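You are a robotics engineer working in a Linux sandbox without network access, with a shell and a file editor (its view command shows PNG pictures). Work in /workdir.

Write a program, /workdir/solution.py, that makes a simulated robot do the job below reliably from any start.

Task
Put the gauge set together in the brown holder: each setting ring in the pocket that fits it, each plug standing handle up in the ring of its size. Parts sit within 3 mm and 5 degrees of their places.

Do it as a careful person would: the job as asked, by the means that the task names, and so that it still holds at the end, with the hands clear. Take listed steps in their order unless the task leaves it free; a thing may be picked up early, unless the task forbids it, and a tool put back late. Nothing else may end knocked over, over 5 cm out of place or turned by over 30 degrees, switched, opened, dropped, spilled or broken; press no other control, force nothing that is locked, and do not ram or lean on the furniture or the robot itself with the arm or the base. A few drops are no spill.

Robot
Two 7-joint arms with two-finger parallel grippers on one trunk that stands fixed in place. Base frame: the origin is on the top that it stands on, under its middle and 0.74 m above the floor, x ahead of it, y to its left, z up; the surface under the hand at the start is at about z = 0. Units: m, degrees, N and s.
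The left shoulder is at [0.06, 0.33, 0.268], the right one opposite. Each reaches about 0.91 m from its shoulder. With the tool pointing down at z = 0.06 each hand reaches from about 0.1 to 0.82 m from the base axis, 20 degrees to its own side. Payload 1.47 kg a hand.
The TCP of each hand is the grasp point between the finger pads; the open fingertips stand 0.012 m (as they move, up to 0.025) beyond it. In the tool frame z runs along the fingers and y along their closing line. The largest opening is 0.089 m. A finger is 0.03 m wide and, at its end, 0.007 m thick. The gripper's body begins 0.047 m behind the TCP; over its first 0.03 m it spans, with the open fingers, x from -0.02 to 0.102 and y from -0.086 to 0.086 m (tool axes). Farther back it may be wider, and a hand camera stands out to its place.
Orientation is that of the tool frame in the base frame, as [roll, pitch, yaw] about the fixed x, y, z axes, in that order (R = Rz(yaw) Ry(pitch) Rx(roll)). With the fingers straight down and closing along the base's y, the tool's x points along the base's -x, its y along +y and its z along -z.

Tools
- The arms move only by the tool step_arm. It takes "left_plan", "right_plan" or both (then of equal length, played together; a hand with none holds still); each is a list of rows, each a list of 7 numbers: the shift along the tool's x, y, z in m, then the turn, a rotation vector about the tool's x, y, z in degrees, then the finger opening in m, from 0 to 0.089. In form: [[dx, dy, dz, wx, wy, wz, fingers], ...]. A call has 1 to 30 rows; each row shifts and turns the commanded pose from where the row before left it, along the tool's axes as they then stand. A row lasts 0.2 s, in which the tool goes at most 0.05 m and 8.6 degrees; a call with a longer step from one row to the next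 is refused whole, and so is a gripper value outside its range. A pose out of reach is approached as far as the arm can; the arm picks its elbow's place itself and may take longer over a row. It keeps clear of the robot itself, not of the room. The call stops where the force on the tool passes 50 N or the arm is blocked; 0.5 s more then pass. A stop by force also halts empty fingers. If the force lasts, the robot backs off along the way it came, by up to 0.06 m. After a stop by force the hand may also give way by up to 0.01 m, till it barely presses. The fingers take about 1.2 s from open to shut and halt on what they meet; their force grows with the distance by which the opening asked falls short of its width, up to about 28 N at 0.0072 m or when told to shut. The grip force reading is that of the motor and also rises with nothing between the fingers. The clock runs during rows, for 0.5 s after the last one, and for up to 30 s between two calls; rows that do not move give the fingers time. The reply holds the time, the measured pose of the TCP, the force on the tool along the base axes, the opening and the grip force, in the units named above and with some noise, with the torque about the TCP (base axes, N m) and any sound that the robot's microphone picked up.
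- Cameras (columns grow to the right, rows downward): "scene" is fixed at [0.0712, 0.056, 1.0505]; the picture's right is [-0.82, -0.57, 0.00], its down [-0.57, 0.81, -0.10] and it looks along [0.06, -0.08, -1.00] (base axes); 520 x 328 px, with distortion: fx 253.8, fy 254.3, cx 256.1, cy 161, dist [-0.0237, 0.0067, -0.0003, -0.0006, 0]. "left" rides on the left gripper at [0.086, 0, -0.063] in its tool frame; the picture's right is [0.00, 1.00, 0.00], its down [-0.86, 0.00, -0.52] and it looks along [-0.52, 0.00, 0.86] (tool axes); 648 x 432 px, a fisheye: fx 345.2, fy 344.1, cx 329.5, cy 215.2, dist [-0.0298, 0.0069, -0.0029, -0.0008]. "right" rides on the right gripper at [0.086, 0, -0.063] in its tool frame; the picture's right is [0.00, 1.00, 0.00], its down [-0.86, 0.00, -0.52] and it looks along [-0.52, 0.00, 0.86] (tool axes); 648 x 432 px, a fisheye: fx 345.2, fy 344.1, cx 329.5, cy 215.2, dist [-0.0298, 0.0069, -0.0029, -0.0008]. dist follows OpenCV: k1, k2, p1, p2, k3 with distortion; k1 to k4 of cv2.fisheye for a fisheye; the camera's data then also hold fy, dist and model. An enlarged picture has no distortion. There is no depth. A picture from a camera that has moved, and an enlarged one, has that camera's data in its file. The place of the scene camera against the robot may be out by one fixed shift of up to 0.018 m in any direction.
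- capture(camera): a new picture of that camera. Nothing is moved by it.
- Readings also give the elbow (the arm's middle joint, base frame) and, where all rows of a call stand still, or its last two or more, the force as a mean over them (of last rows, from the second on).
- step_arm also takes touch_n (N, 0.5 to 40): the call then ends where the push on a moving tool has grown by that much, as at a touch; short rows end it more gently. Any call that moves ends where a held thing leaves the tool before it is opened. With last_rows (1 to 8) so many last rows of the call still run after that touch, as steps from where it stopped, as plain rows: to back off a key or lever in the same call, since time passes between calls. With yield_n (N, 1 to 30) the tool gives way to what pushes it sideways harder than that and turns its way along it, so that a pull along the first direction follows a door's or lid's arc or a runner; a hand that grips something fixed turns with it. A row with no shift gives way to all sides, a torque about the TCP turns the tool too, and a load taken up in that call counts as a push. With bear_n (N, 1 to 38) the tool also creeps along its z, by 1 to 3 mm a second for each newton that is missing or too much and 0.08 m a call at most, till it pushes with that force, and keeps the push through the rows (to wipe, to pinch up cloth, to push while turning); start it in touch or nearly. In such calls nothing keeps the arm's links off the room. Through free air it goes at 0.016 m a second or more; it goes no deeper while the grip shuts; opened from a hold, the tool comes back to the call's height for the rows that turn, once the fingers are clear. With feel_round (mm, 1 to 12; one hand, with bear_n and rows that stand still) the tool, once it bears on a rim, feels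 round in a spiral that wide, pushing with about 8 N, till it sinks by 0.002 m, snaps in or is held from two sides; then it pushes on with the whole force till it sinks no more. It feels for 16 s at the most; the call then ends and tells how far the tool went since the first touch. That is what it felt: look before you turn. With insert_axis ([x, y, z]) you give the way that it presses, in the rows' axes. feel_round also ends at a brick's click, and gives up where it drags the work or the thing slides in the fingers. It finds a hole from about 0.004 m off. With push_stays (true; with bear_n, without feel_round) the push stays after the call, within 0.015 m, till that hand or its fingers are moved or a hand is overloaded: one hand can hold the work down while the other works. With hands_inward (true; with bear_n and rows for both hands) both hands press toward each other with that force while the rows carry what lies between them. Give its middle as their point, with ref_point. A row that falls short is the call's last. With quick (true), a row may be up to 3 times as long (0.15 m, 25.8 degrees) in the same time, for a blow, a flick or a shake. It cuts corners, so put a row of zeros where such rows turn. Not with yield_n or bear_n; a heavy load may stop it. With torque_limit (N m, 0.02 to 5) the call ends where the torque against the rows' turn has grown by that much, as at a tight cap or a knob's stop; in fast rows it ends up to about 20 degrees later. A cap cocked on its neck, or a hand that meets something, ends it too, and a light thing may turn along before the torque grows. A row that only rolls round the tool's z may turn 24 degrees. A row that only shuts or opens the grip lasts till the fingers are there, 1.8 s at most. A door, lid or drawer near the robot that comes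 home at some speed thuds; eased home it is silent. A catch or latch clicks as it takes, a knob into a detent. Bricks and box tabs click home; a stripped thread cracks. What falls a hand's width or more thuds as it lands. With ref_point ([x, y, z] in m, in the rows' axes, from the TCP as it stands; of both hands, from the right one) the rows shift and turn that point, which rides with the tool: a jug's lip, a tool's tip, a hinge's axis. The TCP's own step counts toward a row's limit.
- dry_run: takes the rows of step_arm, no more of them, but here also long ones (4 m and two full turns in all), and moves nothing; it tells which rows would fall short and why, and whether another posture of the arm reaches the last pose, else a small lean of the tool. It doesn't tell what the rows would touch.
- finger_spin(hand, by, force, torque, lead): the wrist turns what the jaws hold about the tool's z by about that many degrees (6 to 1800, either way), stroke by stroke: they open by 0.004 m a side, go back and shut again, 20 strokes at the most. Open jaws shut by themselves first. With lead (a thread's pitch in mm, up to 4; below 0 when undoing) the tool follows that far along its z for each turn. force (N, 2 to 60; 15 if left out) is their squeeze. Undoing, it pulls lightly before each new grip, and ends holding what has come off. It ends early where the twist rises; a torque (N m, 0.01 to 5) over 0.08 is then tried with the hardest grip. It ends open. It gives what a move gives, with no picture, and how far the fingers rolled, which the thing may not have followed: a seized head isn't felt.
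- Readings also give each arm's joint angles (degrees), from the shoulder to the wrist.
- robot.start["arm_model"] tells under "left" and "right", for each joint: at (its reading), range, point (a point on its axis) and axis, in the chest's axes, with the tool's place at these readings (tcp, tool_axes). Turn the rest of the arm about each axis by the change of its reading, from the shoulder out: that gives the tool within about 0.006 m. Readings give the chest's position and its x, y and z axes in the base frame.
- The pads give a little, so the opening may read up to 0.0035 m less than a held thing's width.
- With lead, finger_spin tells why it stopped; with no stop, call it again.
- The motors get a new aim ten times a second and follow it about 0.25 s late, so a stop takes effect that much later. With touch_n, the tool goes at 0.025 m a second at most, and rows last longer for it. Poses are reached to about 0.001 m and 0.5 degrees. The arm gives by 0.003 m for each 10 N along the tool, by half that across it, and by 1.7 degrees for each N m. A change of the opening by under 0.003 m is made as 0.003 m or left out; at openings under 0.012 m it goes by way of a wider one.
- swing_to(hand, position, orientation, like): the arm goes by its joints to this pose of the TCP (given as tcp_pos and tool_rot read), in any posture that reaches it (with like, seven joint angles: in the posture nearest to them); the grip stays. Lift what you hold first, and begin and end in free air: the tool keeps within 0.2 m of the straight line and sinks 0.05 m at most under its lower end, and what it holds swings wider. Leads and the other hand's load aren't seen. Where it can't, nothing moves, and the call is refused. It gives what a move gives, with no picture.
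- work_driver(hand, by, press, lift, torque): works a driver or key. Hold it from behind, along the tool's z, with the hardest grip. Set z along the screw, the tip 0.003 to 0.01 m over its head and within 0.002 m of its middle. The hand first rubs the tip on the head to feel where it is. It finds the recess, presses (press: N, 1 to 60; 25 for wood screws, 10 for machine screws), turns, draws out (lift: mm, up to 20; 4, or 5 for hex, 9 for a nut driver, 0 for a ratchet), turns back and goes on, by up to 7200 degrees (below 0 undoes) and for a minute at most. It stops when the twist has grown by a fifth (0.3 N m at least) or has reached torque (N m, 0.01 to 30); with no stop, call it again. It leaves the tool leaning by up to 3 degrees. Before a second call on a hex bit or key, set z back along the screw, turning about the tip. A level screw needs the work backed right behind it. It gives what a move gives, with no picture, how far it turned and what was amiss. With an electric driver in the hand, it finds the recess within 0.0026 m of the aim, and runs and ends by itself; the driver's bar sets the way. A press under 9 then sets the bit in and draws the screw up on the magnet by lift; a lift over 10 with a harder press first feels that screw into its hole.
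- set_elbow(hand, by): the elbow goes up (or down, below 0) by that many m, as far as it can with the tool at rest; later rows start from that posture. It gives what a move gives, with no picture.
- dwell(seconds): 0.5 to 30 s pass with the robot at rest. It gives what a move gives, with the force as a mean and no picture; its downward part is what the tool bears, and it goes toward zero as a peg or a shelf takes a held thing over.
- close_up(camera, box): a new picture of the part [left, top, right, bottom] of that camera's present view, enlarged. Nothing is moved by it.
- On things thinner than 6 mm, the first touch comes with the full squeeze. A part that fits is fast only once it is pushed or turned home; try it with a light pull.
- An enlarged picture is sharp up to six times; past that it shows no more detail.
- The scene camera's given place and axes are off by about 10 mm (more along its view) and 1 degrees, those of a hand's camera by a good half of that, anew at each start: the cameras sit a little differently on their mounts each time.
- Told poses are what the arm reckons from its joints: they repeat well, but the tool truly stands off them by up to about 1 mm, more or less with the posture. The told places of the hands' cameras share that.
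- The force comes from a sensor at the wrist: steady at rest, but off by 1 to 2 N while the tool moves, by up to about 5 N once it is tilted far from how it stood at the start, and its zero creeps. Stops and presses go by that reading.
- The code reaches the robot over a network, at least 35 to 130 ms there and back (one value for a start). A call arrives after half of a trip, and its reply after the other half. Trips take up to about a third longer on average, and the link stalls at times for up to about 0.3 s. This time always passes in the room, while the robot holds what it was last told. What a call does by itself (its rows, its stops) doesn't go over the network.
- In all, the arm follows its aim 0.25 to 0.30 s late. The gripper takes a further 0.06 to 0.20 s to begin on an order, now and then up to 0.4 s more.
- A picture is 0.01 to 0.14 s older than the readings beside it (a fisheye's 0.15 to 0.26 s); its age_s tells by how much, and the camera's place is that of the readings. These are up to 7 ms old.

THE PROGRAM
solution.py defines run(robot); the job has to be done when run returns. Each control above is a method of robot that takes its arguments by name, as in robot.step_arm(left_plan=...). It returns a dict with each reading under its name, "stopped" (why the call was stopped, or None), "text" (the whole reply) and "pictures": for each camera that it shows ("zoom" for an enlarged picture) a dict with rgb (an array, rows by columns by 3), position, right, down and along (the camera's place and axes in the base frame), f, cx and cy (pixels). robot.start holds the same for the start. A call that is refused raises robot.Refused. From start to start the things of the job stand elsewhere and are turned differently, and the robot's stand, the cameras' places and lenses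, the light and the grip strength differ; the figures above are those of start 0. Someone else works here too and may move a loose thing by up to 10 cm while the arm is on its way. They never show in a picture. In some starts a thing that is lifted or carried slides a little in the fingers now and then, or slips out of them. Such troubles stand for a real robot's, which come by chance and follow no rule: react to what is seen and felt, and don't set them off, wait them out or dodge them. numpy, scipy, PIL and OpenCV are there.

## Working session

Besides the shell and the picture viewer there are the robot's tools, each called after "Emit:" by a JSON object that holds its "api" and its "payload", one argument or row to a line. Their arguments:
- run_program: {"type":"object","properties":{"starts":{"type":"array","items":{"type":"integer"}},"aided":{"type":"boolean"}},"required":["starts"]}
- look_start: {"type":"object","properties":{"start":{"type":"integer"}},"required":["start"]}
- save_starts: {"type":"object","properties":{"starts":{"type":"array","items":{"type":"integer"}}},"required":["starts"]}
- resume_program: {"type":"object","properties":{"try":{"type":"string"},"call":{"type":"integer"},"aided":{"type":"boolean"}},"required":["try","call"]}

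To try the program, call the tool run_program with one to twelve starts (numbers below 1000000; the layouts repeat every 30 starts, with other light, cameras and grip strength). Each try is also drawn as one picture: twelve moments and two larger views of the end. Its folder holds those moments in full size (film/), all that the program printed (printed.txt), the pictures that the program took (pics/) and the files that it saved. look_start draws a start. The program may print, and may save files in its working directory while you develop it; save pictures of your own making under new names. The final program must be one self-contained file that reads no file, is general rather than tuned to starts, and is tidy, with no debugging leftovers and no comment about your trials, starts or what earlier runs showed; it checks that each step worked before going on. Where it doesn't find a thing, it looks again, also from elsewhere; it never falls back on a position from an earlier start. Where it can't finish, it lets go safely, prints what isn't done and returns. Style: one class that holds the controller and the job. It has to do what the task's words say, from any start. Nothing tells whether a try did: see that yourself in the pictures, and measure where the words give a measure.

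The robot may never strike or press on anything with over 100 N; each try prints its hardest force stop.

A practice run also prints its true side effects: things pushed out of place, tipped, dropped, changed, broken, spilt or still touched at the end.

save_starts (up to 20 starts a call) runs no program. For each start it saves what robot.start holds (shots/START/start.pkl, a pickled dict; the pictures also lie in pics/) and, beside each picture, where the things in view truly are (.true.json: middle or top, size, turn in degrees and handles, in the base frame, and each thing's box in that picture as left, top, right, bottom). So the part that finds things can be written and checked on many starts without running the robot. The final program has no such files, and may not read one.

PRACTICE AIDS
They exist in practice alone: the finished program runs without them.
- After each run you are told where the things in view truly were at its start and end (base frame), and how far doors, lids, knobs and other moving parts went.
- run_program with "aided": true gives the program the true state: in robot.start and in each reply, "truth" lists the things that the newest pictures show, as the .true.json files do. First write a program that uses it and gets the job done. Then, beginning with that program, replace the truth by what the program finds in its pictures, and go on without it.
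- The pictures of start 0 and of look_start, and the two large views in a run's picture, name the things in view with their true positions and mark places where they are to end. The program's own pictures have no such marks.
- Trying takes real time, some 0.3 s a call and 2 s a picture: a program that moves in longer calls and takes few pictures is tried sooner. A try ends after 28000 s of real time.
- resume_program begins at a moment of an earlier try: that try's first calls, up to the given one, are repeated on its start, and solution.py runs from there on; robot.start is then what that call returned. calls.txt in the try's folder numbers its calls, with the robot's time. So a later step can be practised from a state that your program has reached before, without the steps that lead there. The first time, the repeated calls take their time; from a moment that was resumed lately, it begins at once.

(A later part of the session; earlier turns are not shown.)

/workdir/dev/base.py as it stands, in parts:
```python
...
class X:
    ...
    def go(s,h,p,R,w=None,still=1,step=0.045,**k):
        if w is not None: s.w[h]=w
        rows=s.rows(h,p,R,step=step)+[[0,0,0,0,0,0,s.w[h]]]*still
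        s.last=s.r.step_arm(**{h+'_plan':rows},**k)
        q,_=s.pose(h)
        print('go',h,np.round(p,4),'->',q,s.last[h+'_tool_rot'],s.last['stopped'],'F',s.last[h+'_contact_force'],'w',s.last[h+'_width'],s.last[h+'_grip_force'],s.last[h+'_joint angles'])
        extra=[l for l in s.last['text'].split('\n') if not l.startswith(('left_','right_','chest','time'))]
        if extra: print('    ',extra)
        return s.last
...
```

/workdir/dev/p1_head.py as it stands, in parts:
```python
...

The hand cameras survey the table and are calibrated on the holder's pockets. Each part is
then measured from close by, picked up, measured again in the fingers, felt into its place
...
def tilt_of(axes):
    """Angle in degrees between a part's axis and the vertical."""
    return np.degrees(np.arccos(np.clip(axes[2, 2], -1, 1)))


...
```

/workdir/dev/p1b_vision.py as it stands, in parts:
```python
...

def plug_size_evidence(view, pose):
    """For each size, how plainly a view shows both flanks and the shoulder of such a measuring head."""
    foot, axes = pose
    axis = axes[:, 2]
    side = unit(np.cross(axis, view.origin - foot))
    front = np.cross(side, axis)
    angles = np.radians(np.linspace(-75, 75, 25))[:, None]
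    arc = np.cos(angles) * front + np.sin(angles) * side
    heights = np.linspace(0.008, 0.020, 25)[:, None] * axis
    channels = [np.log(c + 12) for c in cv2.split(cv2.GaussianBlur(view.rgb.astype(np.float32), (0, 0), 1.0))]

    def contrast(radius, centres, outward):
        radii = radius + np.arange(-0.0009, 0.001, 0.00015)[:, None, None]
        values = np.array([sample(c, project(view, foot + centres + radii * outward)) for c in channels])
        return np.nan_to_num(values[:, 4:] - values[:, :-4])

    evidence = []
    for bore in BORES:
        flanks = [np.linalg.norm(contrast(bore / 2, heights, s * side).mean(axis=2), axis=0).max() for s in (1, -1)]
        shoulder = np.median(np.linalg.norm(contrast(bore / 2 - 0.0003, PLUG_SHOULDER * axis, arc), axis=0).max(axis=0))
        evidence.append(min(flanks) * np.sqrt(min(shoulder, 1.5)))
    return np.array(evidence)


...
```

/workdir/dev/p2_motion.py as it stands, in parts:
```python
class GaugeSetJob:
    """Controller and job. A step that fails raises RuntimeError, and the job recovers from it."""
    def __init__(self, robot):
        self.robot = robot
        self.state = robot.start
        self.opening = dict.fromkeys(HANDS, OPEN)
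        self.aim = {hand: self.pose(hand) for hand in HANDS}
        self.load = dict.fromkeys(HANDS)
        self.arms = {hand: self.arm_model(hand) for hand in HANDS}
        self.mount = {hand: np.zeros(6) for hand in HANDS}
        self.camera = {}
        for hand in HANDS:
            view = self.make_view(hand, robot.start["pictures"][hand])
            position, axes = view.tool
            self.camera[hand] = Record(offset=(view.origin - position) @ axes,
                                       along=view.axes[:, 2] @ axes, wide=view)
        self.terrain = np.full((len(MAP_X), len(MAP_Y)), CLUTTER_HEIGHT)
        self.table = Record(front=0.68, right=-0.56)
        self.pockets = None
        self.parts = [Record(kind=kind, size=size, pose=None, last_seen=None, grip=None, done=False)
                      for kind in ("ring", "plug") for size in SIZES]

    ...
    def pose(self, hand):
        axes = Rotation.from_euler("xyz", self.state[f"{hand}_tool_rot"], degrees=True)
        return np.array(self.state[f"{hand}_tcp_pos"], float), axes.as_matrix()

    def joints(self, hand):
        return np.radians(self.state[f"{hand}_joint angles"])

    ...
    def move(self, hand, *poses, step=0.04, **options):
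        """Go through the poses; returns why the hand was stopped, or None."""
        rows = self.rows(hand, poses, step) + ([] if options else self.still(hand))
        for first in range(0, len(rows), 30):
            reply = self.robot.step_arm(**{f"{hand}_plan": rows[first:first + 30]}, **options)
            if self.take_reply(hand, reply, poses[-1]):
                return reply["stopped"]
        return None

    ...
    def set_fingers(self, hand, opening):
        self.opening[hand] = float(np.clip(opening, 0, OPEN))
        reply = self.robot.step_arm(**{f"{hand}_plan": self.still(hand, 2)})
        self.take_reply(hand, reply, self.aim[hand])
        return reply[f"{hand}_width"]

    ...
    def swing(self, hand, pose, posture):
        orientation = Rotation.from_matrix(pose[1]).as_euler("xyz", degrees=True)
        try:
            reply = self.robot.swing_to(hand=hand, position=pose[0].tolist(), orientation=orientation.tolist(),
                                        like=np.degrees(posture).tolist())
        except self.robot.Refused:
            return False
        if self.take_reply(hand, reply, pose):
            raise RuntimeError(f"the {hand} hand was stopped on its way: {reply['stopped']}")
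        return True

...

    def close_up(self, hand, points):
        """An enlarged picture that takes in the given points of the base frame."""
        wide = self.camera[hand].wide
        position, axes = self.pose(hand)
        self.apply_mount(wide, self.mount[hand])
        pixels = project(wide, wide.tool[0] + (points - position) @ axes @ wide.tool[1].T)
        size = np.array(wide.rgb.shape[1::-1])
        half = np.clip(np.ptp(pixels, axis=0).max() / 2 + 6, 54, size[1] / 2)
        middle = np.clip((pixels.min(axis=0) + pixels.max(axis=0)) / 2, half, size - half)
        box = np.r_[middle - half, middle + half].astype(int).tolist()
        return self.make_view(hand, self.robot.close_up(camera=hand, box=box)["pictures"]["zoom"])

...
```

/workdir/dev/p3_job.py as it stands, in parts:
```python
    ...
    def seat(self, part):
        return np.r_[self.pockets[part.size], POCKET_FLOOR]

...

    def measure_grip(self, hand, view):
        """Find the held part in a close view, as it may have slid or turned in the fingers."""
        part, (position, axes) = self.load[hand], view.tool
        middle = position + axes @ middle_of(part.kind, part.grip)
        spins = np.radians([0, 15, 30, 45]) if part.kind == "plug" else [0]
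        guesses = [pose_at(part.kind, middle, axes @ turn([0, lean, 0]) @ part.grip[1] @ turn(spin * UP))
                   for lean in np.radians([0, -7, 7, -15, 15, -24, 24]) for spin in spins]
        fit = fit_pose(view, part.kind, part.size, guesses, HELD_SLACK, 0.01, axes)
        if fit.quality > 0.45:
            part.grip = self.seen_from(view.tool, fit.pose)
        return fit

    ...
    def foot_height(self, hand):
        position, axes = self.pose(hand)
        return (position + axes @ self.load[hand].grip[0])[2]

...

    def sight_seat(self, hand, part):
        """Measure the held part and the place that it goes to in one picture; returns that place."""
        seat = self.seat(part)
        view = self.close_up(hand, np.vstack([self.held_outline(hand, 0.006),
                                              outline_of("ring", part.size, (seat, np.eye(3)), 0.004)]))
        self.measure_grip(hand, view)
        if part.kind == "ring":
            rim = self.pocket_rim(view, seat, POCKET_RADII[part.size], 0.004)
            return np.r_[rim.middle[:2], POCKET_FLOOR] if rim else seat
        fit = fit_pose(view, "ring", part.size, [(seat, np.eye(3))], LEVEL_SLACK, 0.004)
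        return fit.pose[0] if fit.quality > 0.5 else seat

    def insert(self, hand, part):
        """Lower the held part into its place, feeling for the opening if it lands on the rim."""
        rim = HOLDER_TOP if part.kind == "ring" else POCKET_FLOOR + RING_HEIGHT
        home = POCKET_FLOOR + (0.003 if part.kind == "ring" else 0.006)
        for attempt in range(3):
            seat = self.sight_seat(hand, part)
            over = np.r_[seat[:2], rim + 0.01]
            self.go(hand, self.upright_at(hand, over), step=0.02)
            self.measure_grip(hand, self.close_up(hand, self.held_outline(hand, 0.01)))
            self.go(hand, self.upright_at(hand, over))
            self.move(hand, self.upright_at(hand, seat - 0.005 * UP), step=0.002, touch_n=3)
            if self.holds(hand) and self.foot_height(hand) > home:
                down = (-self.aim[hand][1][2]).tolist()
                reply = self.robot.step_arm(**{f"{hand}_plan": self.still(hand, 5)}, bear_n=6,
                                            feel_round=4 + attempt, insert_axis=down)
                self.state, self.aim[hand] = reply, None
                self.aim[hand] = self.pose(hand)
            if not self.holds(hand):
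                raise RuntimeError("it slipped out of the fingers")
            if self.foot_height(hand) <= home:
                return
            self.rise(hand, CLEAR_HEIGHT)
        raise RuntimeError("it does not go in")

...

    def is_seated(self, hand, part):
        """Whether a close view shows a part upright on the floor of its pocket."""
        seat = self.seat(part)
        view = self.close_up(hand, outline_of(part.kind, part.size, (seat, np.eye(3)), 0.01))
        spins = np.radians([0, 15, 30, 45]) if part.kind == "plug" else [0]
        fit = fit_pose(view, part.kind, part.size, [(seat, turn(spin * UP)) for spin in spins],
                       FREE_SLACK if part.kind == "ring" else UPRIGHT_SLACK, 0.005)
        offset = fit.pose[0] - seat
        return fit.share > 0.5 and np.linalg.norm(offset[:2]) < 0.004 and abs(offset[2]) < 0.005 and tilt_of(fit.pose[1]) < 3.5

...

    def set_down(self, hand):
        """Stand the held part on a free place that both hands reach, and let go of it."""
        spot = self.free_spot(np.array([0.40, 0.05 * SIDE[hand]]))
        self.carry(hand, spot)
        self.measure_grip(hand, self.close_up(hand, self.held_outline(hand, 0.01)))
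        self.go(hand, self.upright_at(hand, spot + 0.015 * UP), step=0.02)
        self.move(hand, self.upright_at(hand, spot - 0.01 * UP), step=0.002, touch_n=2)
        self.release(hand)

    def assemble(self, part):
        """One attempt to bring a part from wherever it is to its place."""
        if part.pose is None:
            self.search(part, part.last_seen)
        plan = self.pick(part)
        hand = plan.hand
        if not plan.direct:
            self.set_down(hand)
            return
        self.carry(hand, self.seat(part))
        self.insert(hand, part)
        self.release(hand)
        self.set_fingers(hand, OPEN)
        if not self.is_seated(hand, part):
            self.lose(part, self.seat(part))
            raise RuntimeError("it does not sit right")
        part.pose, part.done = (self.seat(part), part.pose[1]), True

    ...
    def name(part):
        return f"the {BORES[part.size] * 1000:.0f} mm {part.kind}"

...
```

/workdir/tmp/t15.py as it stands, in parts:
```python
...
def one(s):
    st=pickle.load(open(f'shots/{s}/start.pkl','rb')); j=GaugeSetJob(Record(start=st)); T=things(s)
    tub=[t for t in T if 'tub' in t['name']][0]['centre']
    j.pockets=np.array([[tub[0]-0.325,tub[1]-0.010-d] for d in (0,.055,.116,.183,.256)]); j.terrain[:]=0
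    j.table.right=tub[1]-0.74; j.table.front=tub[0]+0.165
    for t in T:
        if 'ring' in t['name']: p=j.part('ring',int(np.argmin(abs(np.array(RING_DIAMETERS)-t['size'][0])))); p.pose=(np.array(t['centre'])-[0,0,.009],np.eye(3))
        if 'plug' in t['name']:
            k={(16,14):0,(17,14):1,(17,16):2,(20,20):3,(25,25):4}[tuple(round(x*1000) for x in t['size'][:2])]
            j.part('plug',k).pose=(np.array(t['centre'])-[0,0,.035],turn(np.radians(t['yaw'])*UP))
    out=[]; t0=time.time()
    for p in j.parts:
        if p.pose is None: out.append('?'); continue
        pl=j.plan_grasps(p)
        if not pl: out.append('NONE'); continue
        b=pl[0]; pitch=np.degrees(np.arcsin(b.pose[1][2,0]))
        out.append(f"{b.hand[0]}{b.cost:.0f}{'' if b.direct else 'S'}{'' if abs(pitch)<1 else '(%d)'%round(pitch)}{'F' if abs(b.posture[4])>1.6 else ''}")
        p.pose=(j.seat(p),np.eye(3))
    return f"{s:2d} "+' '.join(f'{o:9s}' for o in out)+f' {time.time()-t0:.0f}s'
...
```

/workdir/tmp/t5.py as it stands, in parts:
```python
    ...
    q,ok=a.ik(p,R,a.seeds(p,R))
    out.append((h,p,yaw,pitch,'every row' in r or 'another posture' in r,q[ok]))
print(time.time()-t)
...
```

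```bash
cd /workdir && python3 - <<'EOF'
s=open('tmp/t15.py').read()
s=s.replace("tub=[t for t in T if 'tub' in t['name']][0]['centre']","""tub=[t['centre'] for t in T if 'tub' in t['name']]
    if tub: tub=tub[0]
    else:
        k=min([t['centre'] for t in T if 'inner link' in t['name']],key=lambda c:c[1]); tub=[k[0]+0.21,k[1]-0.375]""")
open('tmp/t15.py','w').write(s)
EOF
python3 tmp/t15.py
```

```text
 0 r0        r0        r0        l2        l1        r1        r1        r1        r1        r3        13s
 1 l0        r1        r1        l1        l1        r1        r1        r1        r1        r1        13s
 2 r0        r0        r1        r1        r2        r1        r1        r0        r0        r1        12s
 3 r2        r1        l0        l0        l2        r1        r1        r1        r3        l1        14s
 4 r0        l1        l0        r1        l1        r1        r1        r1        r1        r5F       11s
 5 l0        r1        l1        l1        l3        r1        r1        r2        r3        r4        13s
 6 l0        r0        r1        l0        l2        r1        r1        r1        l3        r2        12s
 7 l0        l0        r0        l0        r2        r1        r1        r1        r1        r2        12s
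 8 l0        r0        r1        l1        l3        r1        r1        r4F       r1        r1        12s
 9 r0        r0        r1        l1        l1        r1        r1        r1        r1        r5F       12s
10 r0        l1        r1        l2        l3        r4F       r1        r5F       l0        r4        12s
11 l1        r1        l1        l1        l1        r1        r1        r2        r3        r3        12s
12 l0        l1        r0        l1        l3        r1        r1        r1        r1        r2        16s
13 l0        r0        l1        r3        l1        r1        r1        r1        r1        r2        11s
14 l1        l1        r1        r1        r1        r1        r1        r1        r1        r0        11s
15 l1        l1        r7(-15)   l1        r1        l2        r2        l1        l0        r0        15s
16 r0        r1        r0        l1        l1        r1        r1        r1        r1        r1        12s
17 l0        r0        l1        l1        l1        r0        r1        r1        r1        r3        12s
18 l0        l1        l1        l1        l1        r1        r1        r1        r1        r1        12s
19 l1        r0        r0        r1        l1        r2        r1        r1        r0        r0        16s
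20 r0        r0        r0        l2        l1        r1        r1        r1        r1        r2        11s
21 r1        r1        l2        r4        r2        r1        r1        r1        r2        r1        13s
22 r1        r1        l1        r2        r2        r1        r1        r1        r2        r5F       12s
23 l0        l0        r1        r0        l1        r1        r1        r0        l3        r1        13s
24 l0        r1        l1        l1        l1        r1        r1        r0        r1        r2        12s
25 r1        r0        r0        l1        r1        r3        r1        r3        r0        r1        13s
26 r0        r1        r1        r1        l4F       r1        r2        r0        r1        r4(-15)   14s
27 l0        r0        r1        l1        l1        r1        r1        r1        r1        r12(-30)  15s
28 r1        l0        r0        l1        l2        r0        r1        r1        r1        r2        12s
29 r0        r1        l1        r2        r2        r1        r1        r1        r2        r1        12s
```

```bash
cd /workdir && cat > dev/trace.py <<'EOF'


import pickle, time, traceback
_T=open('trace.txt','w'); _LOG={'views':[]}; _S=Record(n=0,truth=[],time=0,depth=0,job=None)
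np.set_printoptions(suppress=True,linewidth=200)
def _p(*a): print(f'{_S.n:3d} {_S.time:6.1f}','  '*_S.depth,*a,file=_T,flush=True)
def _mm(v): return np.round(np.asarray(v)*1000,1).tolist()
class Spy:
    def __init__(s,robot): s.r=robot; s.start=robot.start; s.Refused=robot.Refused
    def __getattr__(s,name):
        f=getattr(s.r,name)
        def g(**k):
            _S.n+=1
            try: r=f(**k)
            except s.Refused as e:
                _p('REFUSED',name,str(e)[:160],np.round(k.get('position',0),3),np.round(k.get('like',0))); raise
            _S.time=r.get('time',_S.time)
            if name in('capture','close_up'): _S.truth=r.get('truth') or []
            if name=='dry_run' and 'every row' not in r['text']: _p('dry',r['text'][:230].replace('\n',' '))
            if name in('step_arm','swing_to'):
                h=k.get('hand') or ('left' if 'left_plan' in k else 'right')
                opt={a:b for a,b in k.items() if a in('touch_n','feel_round')}
                snd=[l for l in r['text'].split('\n') if 'sound' in l.lower() or 'heard' in l.lower()]
                far=name=='swing_to' and np.abs(np.array(r[h+'_joint angles'])-k['like']).max()>20
                if r['stopped'] or opt or snd or far: _p(name,h,opt,_mm(r[h+'_tcp_pos']),'F',r[h+'_contact_force'],'w',r[h+'_width'],r['stopped'],snd,(np.round(k['like']),r[h+'_joint angles']) if far else '')
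            return r
        return g
def _err(kind,pose,truth):
    c=pose[0]+pose[1][:,2]*(0.009 if kind=='ring' else 0.035)
    T=[t for t in truth if kind in t['name']]
    s=f'at {_mm(pose[0])} tilt {tilt_of(pose[1]):.1f}'
    if not T: return s
    t=min(T,key=lambda t:np.linalg.norm(c-t['centre']))
    return s+f" err {_mm(c-t['centre'])} true tilt {t['tilt']} size {t['size'][:2]}"
def _fit(f): return 'None' if f is None else f'{f.kind}{f.size} q{f.quality:.2f} sh{np.round(f.shares,2)} '+_err(f.kind,f.pose,_S.truth)
def _wrap(name,before=None,after=None):
    f=getattr(GaugeSetJob,name)
    def g(self,*a,**k):
        if before: _p(name,before(self,*a,**k)); _S.depth+=1
        try: r=f(self,*a,**k)
        except RuntimeError as e:
            if before: _p('!!',e)
            raise
        finally:
            if before: _S.depth-=1
        if after: _p(name,'->',after(self,r,*a,**k))
        return r
    setattr(GaugeSetJob,name,g)
_mv=GaugeSetJob.make_view
def _make_view(self,hand,picture):
    v=_mv(self,hand,picture); v.truth=_S.truth; v.n=_S.n; v.width=self.state[f'{hand}_width']; _LOG['views'].append(v); return v
GaugeSetJob.make_view=_make_view
_mr,_mp,_pe=measure_ring,measure_plug,plug_size_evidence
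def measure_ring(v,*a,**k): f=_mr(v,*a,**k); v.fit=f; _p('measure',_fit(f)); return f
def measure_plug(v,*a,**k): f=_mp(v,*a,**k); v.fit=f; _p('measure',_fit(f)); return f
def plug_size_evidence(*a): e=_pe(*a); _p('evidence',np.round(e,2)); return e
_fp=fit_pose
def fit_pose(v,*a,**k): f=_fp(v,*a,**k); _S.last=f; return f
_wrap('calibrate',after=lambda j,r,h,v:f'{h} {_mm(j.mount[h][:3])} {np.round(np.degrees(j.mount[h][3:]),2)} {_mm(j.pockets)} {j.table.front:.3f} {j.table.right:.3f}')
_wrap('inspect',before=lambda j,s,*a:f'{s.kind} {s.score:.2f} {_mm(s.middle)} {np.round(s.axis,1)}')
_wrap('assemble',before=lambda j,p:j.name(p))
_wrap('search',before=lambda j,p,n:n)
_wrap('recover',before=lambda j,*a:'')
_wrap('set_down',before=lambda j,h:h)
_wrap('pick',after=lambda j,r,p:f"{r.hand} cost {r.cost:.1f} direct {r.direct} q {np.round(np.degrees(j.joints(r.hand)))} w {j.state[r.hand+'_width']} grip {_mm(p.grip[0])}")
def _mg(j,f,h,v):
    v.fit=f; g=j.load[h].grip
    return _fit(f)+f' grip {_mm(g[0])} axis {np.round(np.degrees(g[1][:2,2]),1)}'
_wrap('measure_grip',after=_mg)
_wrap('carry',after=lambda j,r,h,f:f'q {np.round(np.degrees(j.joints(h)))}')
_wrap('sight_seat',after=lambda j,r,h,p:f'{_mm(r-j.seat(p))}')
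_wrap('insert',after=lambda j,r,h,p:f'foot {j.foot_height(h)*1000:.1f}')
def _is(j,r,h,p): _LOG['views'][-1].fit=_S.last; return f'{r} '+_fit(_S.last)+f' off {_mm(_S.last.pose[0]-j.seat(p))}'
_wrap('is_seated',after=_is)
def run(robot):
    j=GaugeSetJob(Spy(robot)); t=time.time()
    try: j.run()
    finally:
        for v in _LOG['views']: v.features={}
        _LOG.update(mount=j.mount,pockets=j.pockets,terrain=j.terrain,table=j.table)
        pickle.dump(_LOG,open('log.pkl','wb'))
        _p('real',time.time()-t,'cpu',time.process_time())
EOF
cat > mk.sh <<'EOF'
#!/bin/sh
cd /workdir; cat dev/p1_head.py dev/p1b_vision.py dev/p2_motion.py dev/p3_job.py $1 > solution.py; python3 -c "import ast;ast.parse(open('solution.py').read())"; wc -l solution.py
EOF
chmod +x mk.sh; ./mk.sh dev/trace.py
```

```text
1408 solution.py
```

Emit:
{"api": "run_program", "payload": {
  "starts": [0,2],
  "aided": true
}}

```text
start 0: the program ran to its end; ended at 1135 s after 879 calls; force stops 0; side effects: none; picture: runs/010_start0/film.png
truly, at the start (base frame, m): setting ring middle [0.178, 0.18, 0.009], turned -34.0 degrees; setting plug middle [0.332, -0.352, 0.043], turned -93.0 degrees; setting ring middle [0.383, -0.063, 0.009], turned 128.0 degrees; setting plug middle [0.327, -0.452, 0.043], turned -93.0 degrees; setting ring middle [0.364, -0.143, 0.009], turned -72.0 degrees; setting plug middle [0.334, -0.306, 0.043], turned -93.0 degrees; setting ring middle [0.055, 0.094, 0.009], turned 157.0 degrees; setting plug middle [0.405, -0.465, 0.035], turned 140.0 degrees; setting ring middle [0.321, 0.138, 0.009], turned -155.0 degrees; setting plug middle [0.494, -0.351, 0.035], turned -18.0 degrees; inner link middle [0.34, 0.4, 0.015], turned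 -94.0 degrees; inner link middle [0.41, 0.46, 0.015], turned -88.0 degrees; outer plate middle [0.265, 0.399, 0.022], turned -90.0 degrees; stock tub middle [0.55, 0.025, 0.03], turned -87.0 degrees; outer plate middle [0.205, 0.399, 0.022], turned -90.0 degrees; inner link middle [0.34, 0.52, 0.015], turned -87.0 degrees
truly, at the end (base frame, m): setting ring middle [0.225, 0.013, 0.021], turned -24.0 degrees; setting plug middle [0.225, 0.013, 0.047], turned -30.0 degrees; setting ring middle [0.225, -0.041, 0.021], turned 164.0 degrees; setting plug middle [0.225, -0.042, 0.047], turned 0.0 degrees; setting ring middle [0.224, -0.102, 0.021], turned -47.0 degrees; setting plug middle [0.224, -0.102, 0.047], turned -60.0 degrees; setting ring middle [0.224, -0.169, 0.021], turned 51.0 degrees; setting plug middle [0.225, -0.169, 0.047], turned -150.0 degrees; setting ring middle [0.225, -0.242, 0.021], turned 175.0 degrees; setting plug middle [0.225, -0.242, 0.047], turned 3.0 degrees
Trouble with the 8 mm plug: it does not sit right.
Trouble with the 8 mm plug: it does not sit right.
Trouble with the 8 mm plug: it does not sit right.
Trouble with the 8 mm plug: it does not sit right.
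Trouble with the 8 mm plug: it does not sit right.
Trouble with the 25 mm plug: the hand found no way to its place.
Not in place: the 8 mm plug.

start 2: the program crashed; ended at 471 s after 412 calls; force stops 0; side effects: gs ring25 is still touched; picture: runs/010_start2/film.png
truly, at the start (base frame, m): setting ring middle [0.34, 0.203, 0.009], turned -4.0 degrees; setting plug middle [0.45, -0.38, 0.043], turned -54.0 degrees; setting ring middle [0.484, -0.054, 0.009], turned 94.0 degrees; setting plug middle [0.509, -0.461, 0.043], turned -54.0 degrees; setting ring middle [0.437, 0.066, 0.009], turned 25.0 degrees; setting plug middle [0.423, -0.342, 0.043], turned -54.0 degrees; setting ring middle [0.257, 0.176, 0.009], turned -86.0 degrees; setting plug middle [0.408, -0.124, 0.035], turned 25.0 degrees; setting ring middle [0.16, 0.222, 0.009], turned 44.0 degrees; setting plug middle [0.291, -0.584, 0.035], turned 149.0 degrees; inner link middle [0.46, 0.46, 0.015], turned -88.0 degrees; inner link middle [0.39, 0.4, 0.015], turned -94.0 degrees; inner link middle [0.39, 0.52, 0.015], turned -87.0 degrees; outer plate middle [0.315, 0.399, 0.022], turned -90.0 degrees; outer plate middle [0.315, 0.511, 0.022], turned -90.0 degrees; plate rest middle [0.285, 0.455, 0.01], turned -90.0 degrees
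truly, at the end (base frame, m): setting ring middle [0.275, 0.014, 0.021], turned -34.0 degrees; setting plug middle [0.45, -0.38, 0.043], turned -54.0 degrees; setting ring middle [0.275, -0.041, 0.021], turned 81.0 degrees; setting plug middle [0.509, -0.461, 0.043], turned -54.0 degrees; setting ring middle [0.275, -0.102, 0.021], turned -6.0 degrees; setting plug middle [0.423, -0.342, 0.043], turned -54.0 degrees; setting ring middle [0.275, -0.169, 0.021], turned -101.0 degrees; setting plug middle [0.408, -0.124, 0.035], turned 25.0 degrees; setting ring middle [0.469, 0.23, 0.337], turned 92.0 degrees; setting plug middle [0.291, -0.584, 0.035], turned 149.0 degrees; inner link middle [0.39, 0.4, 0.015], turned -94.0 degrees; outer plate middle [0.315, 0.399, 0.022], turned -90.0 degrees; inner link middle [0.46, 0.46, 0.015], turned -88.0 degrees; stock tub middle [0.6, 0.025, 0.03], turned -87.0 degrees; outer plate middle [0.255, 0.399, 0.022], turned -90.0 degrees
Trouble with the 8 mm ring: it is no longer where it was.
Trouble with the 25 mm ring: the hand found no way to its place.
Traceback (most recent call last):
  File "solution.py", line 1315, in run
    self.assemble(part)
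    ~~~~~~~~~~~~~^^^^^^
  File "solution.py", line 1366, in g
    try: r=f(self,*a,**k)
           ~^^^^^^^^^^^^^
  File "solution.py", line 1282, in assemble
    self.carry(hand, self.seat(part))
    ~~~~~~~~~~^^^^^^^^^^^^^^^^^^^^^^^
  File "solution.py", line 1366, in g
    try: r=f(self,*a,**k)
           ~^^^^^^^^^^^^^
  File "solution.py", line 1201, in carry
    raise RuntimeError("the hand found no way to its place")
RuntimeError: the hand found no way to its place

During handling of the above exception, another exception occurred:

Traceback (most recent call last):
  File "solution.py", line 1403, in run
    try: j.run()
         ~~~~~^^
  File "solution.py", line 1318, in run
    self.recover()
    ~~~~~~~~~~~~^^
  File "solution.py", line 1366, in g
    try: r=f(self,*a,**k)
           ~^^^^^^^^^^^^^
  File "solution.py", line 1296, in recover
    self.set_down(hand)
    ~~~~~~~~~~~~~^^^^^^
  File "solution.py", line 1366, in g
    try: r=f(self,*a,**k)
           ~^^^^^^^^^^^^^
  File "solution.py", line 1267, in set_down
    self.carry(hand, spot)
    ~~~~~~~~~~^^^^^^^^^^^^
  File "solution.py", line 1366, in g
    try: r=f(self,*a,**k)
           ~^^^^^^^^^^^^^
  File "solution.py", line 1201, in carry
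    raise RuntimeError("the hand found no way to its place")
RuntimeError: the hand found no way to its place
```

```bash
cd /workdir; ls; ls dev; ls runs | tail -5; wc -l dev/*.py; cat mk.sh
```

```text
dev
mk.sh
pics
runs
shots
solution.py
start0
tmp
base.py
collect.py
kin0.py
lib.py
p1_head.py
p1b_vision.py
p2_motion.py
p3_job.py
trace.py
vis0.py
009_start3
009_start4
009_start6
010_start0
010_start2
   38 dev/base.py
   50 dev/collect.py
   44 dev/kin0.py
   24 dev/lib.py
  181 dev/p1_head.py
  240 dev/p1b_vision.py
  483 dev/p2_motion.py
  422 dev/p3_job.py
   82 dev/trace.py
   45 dev/vis0.py
 1609 total
#!/bin/sh
cd /workdir; cat dev/p1_head.py dev/p1b_vision.py dev/p2_motion.py dev/p3_job.py $1 > solution.py; python3 -c "import ast;ast.parse(open('solution.py').read())"; wc -l solution.py
```

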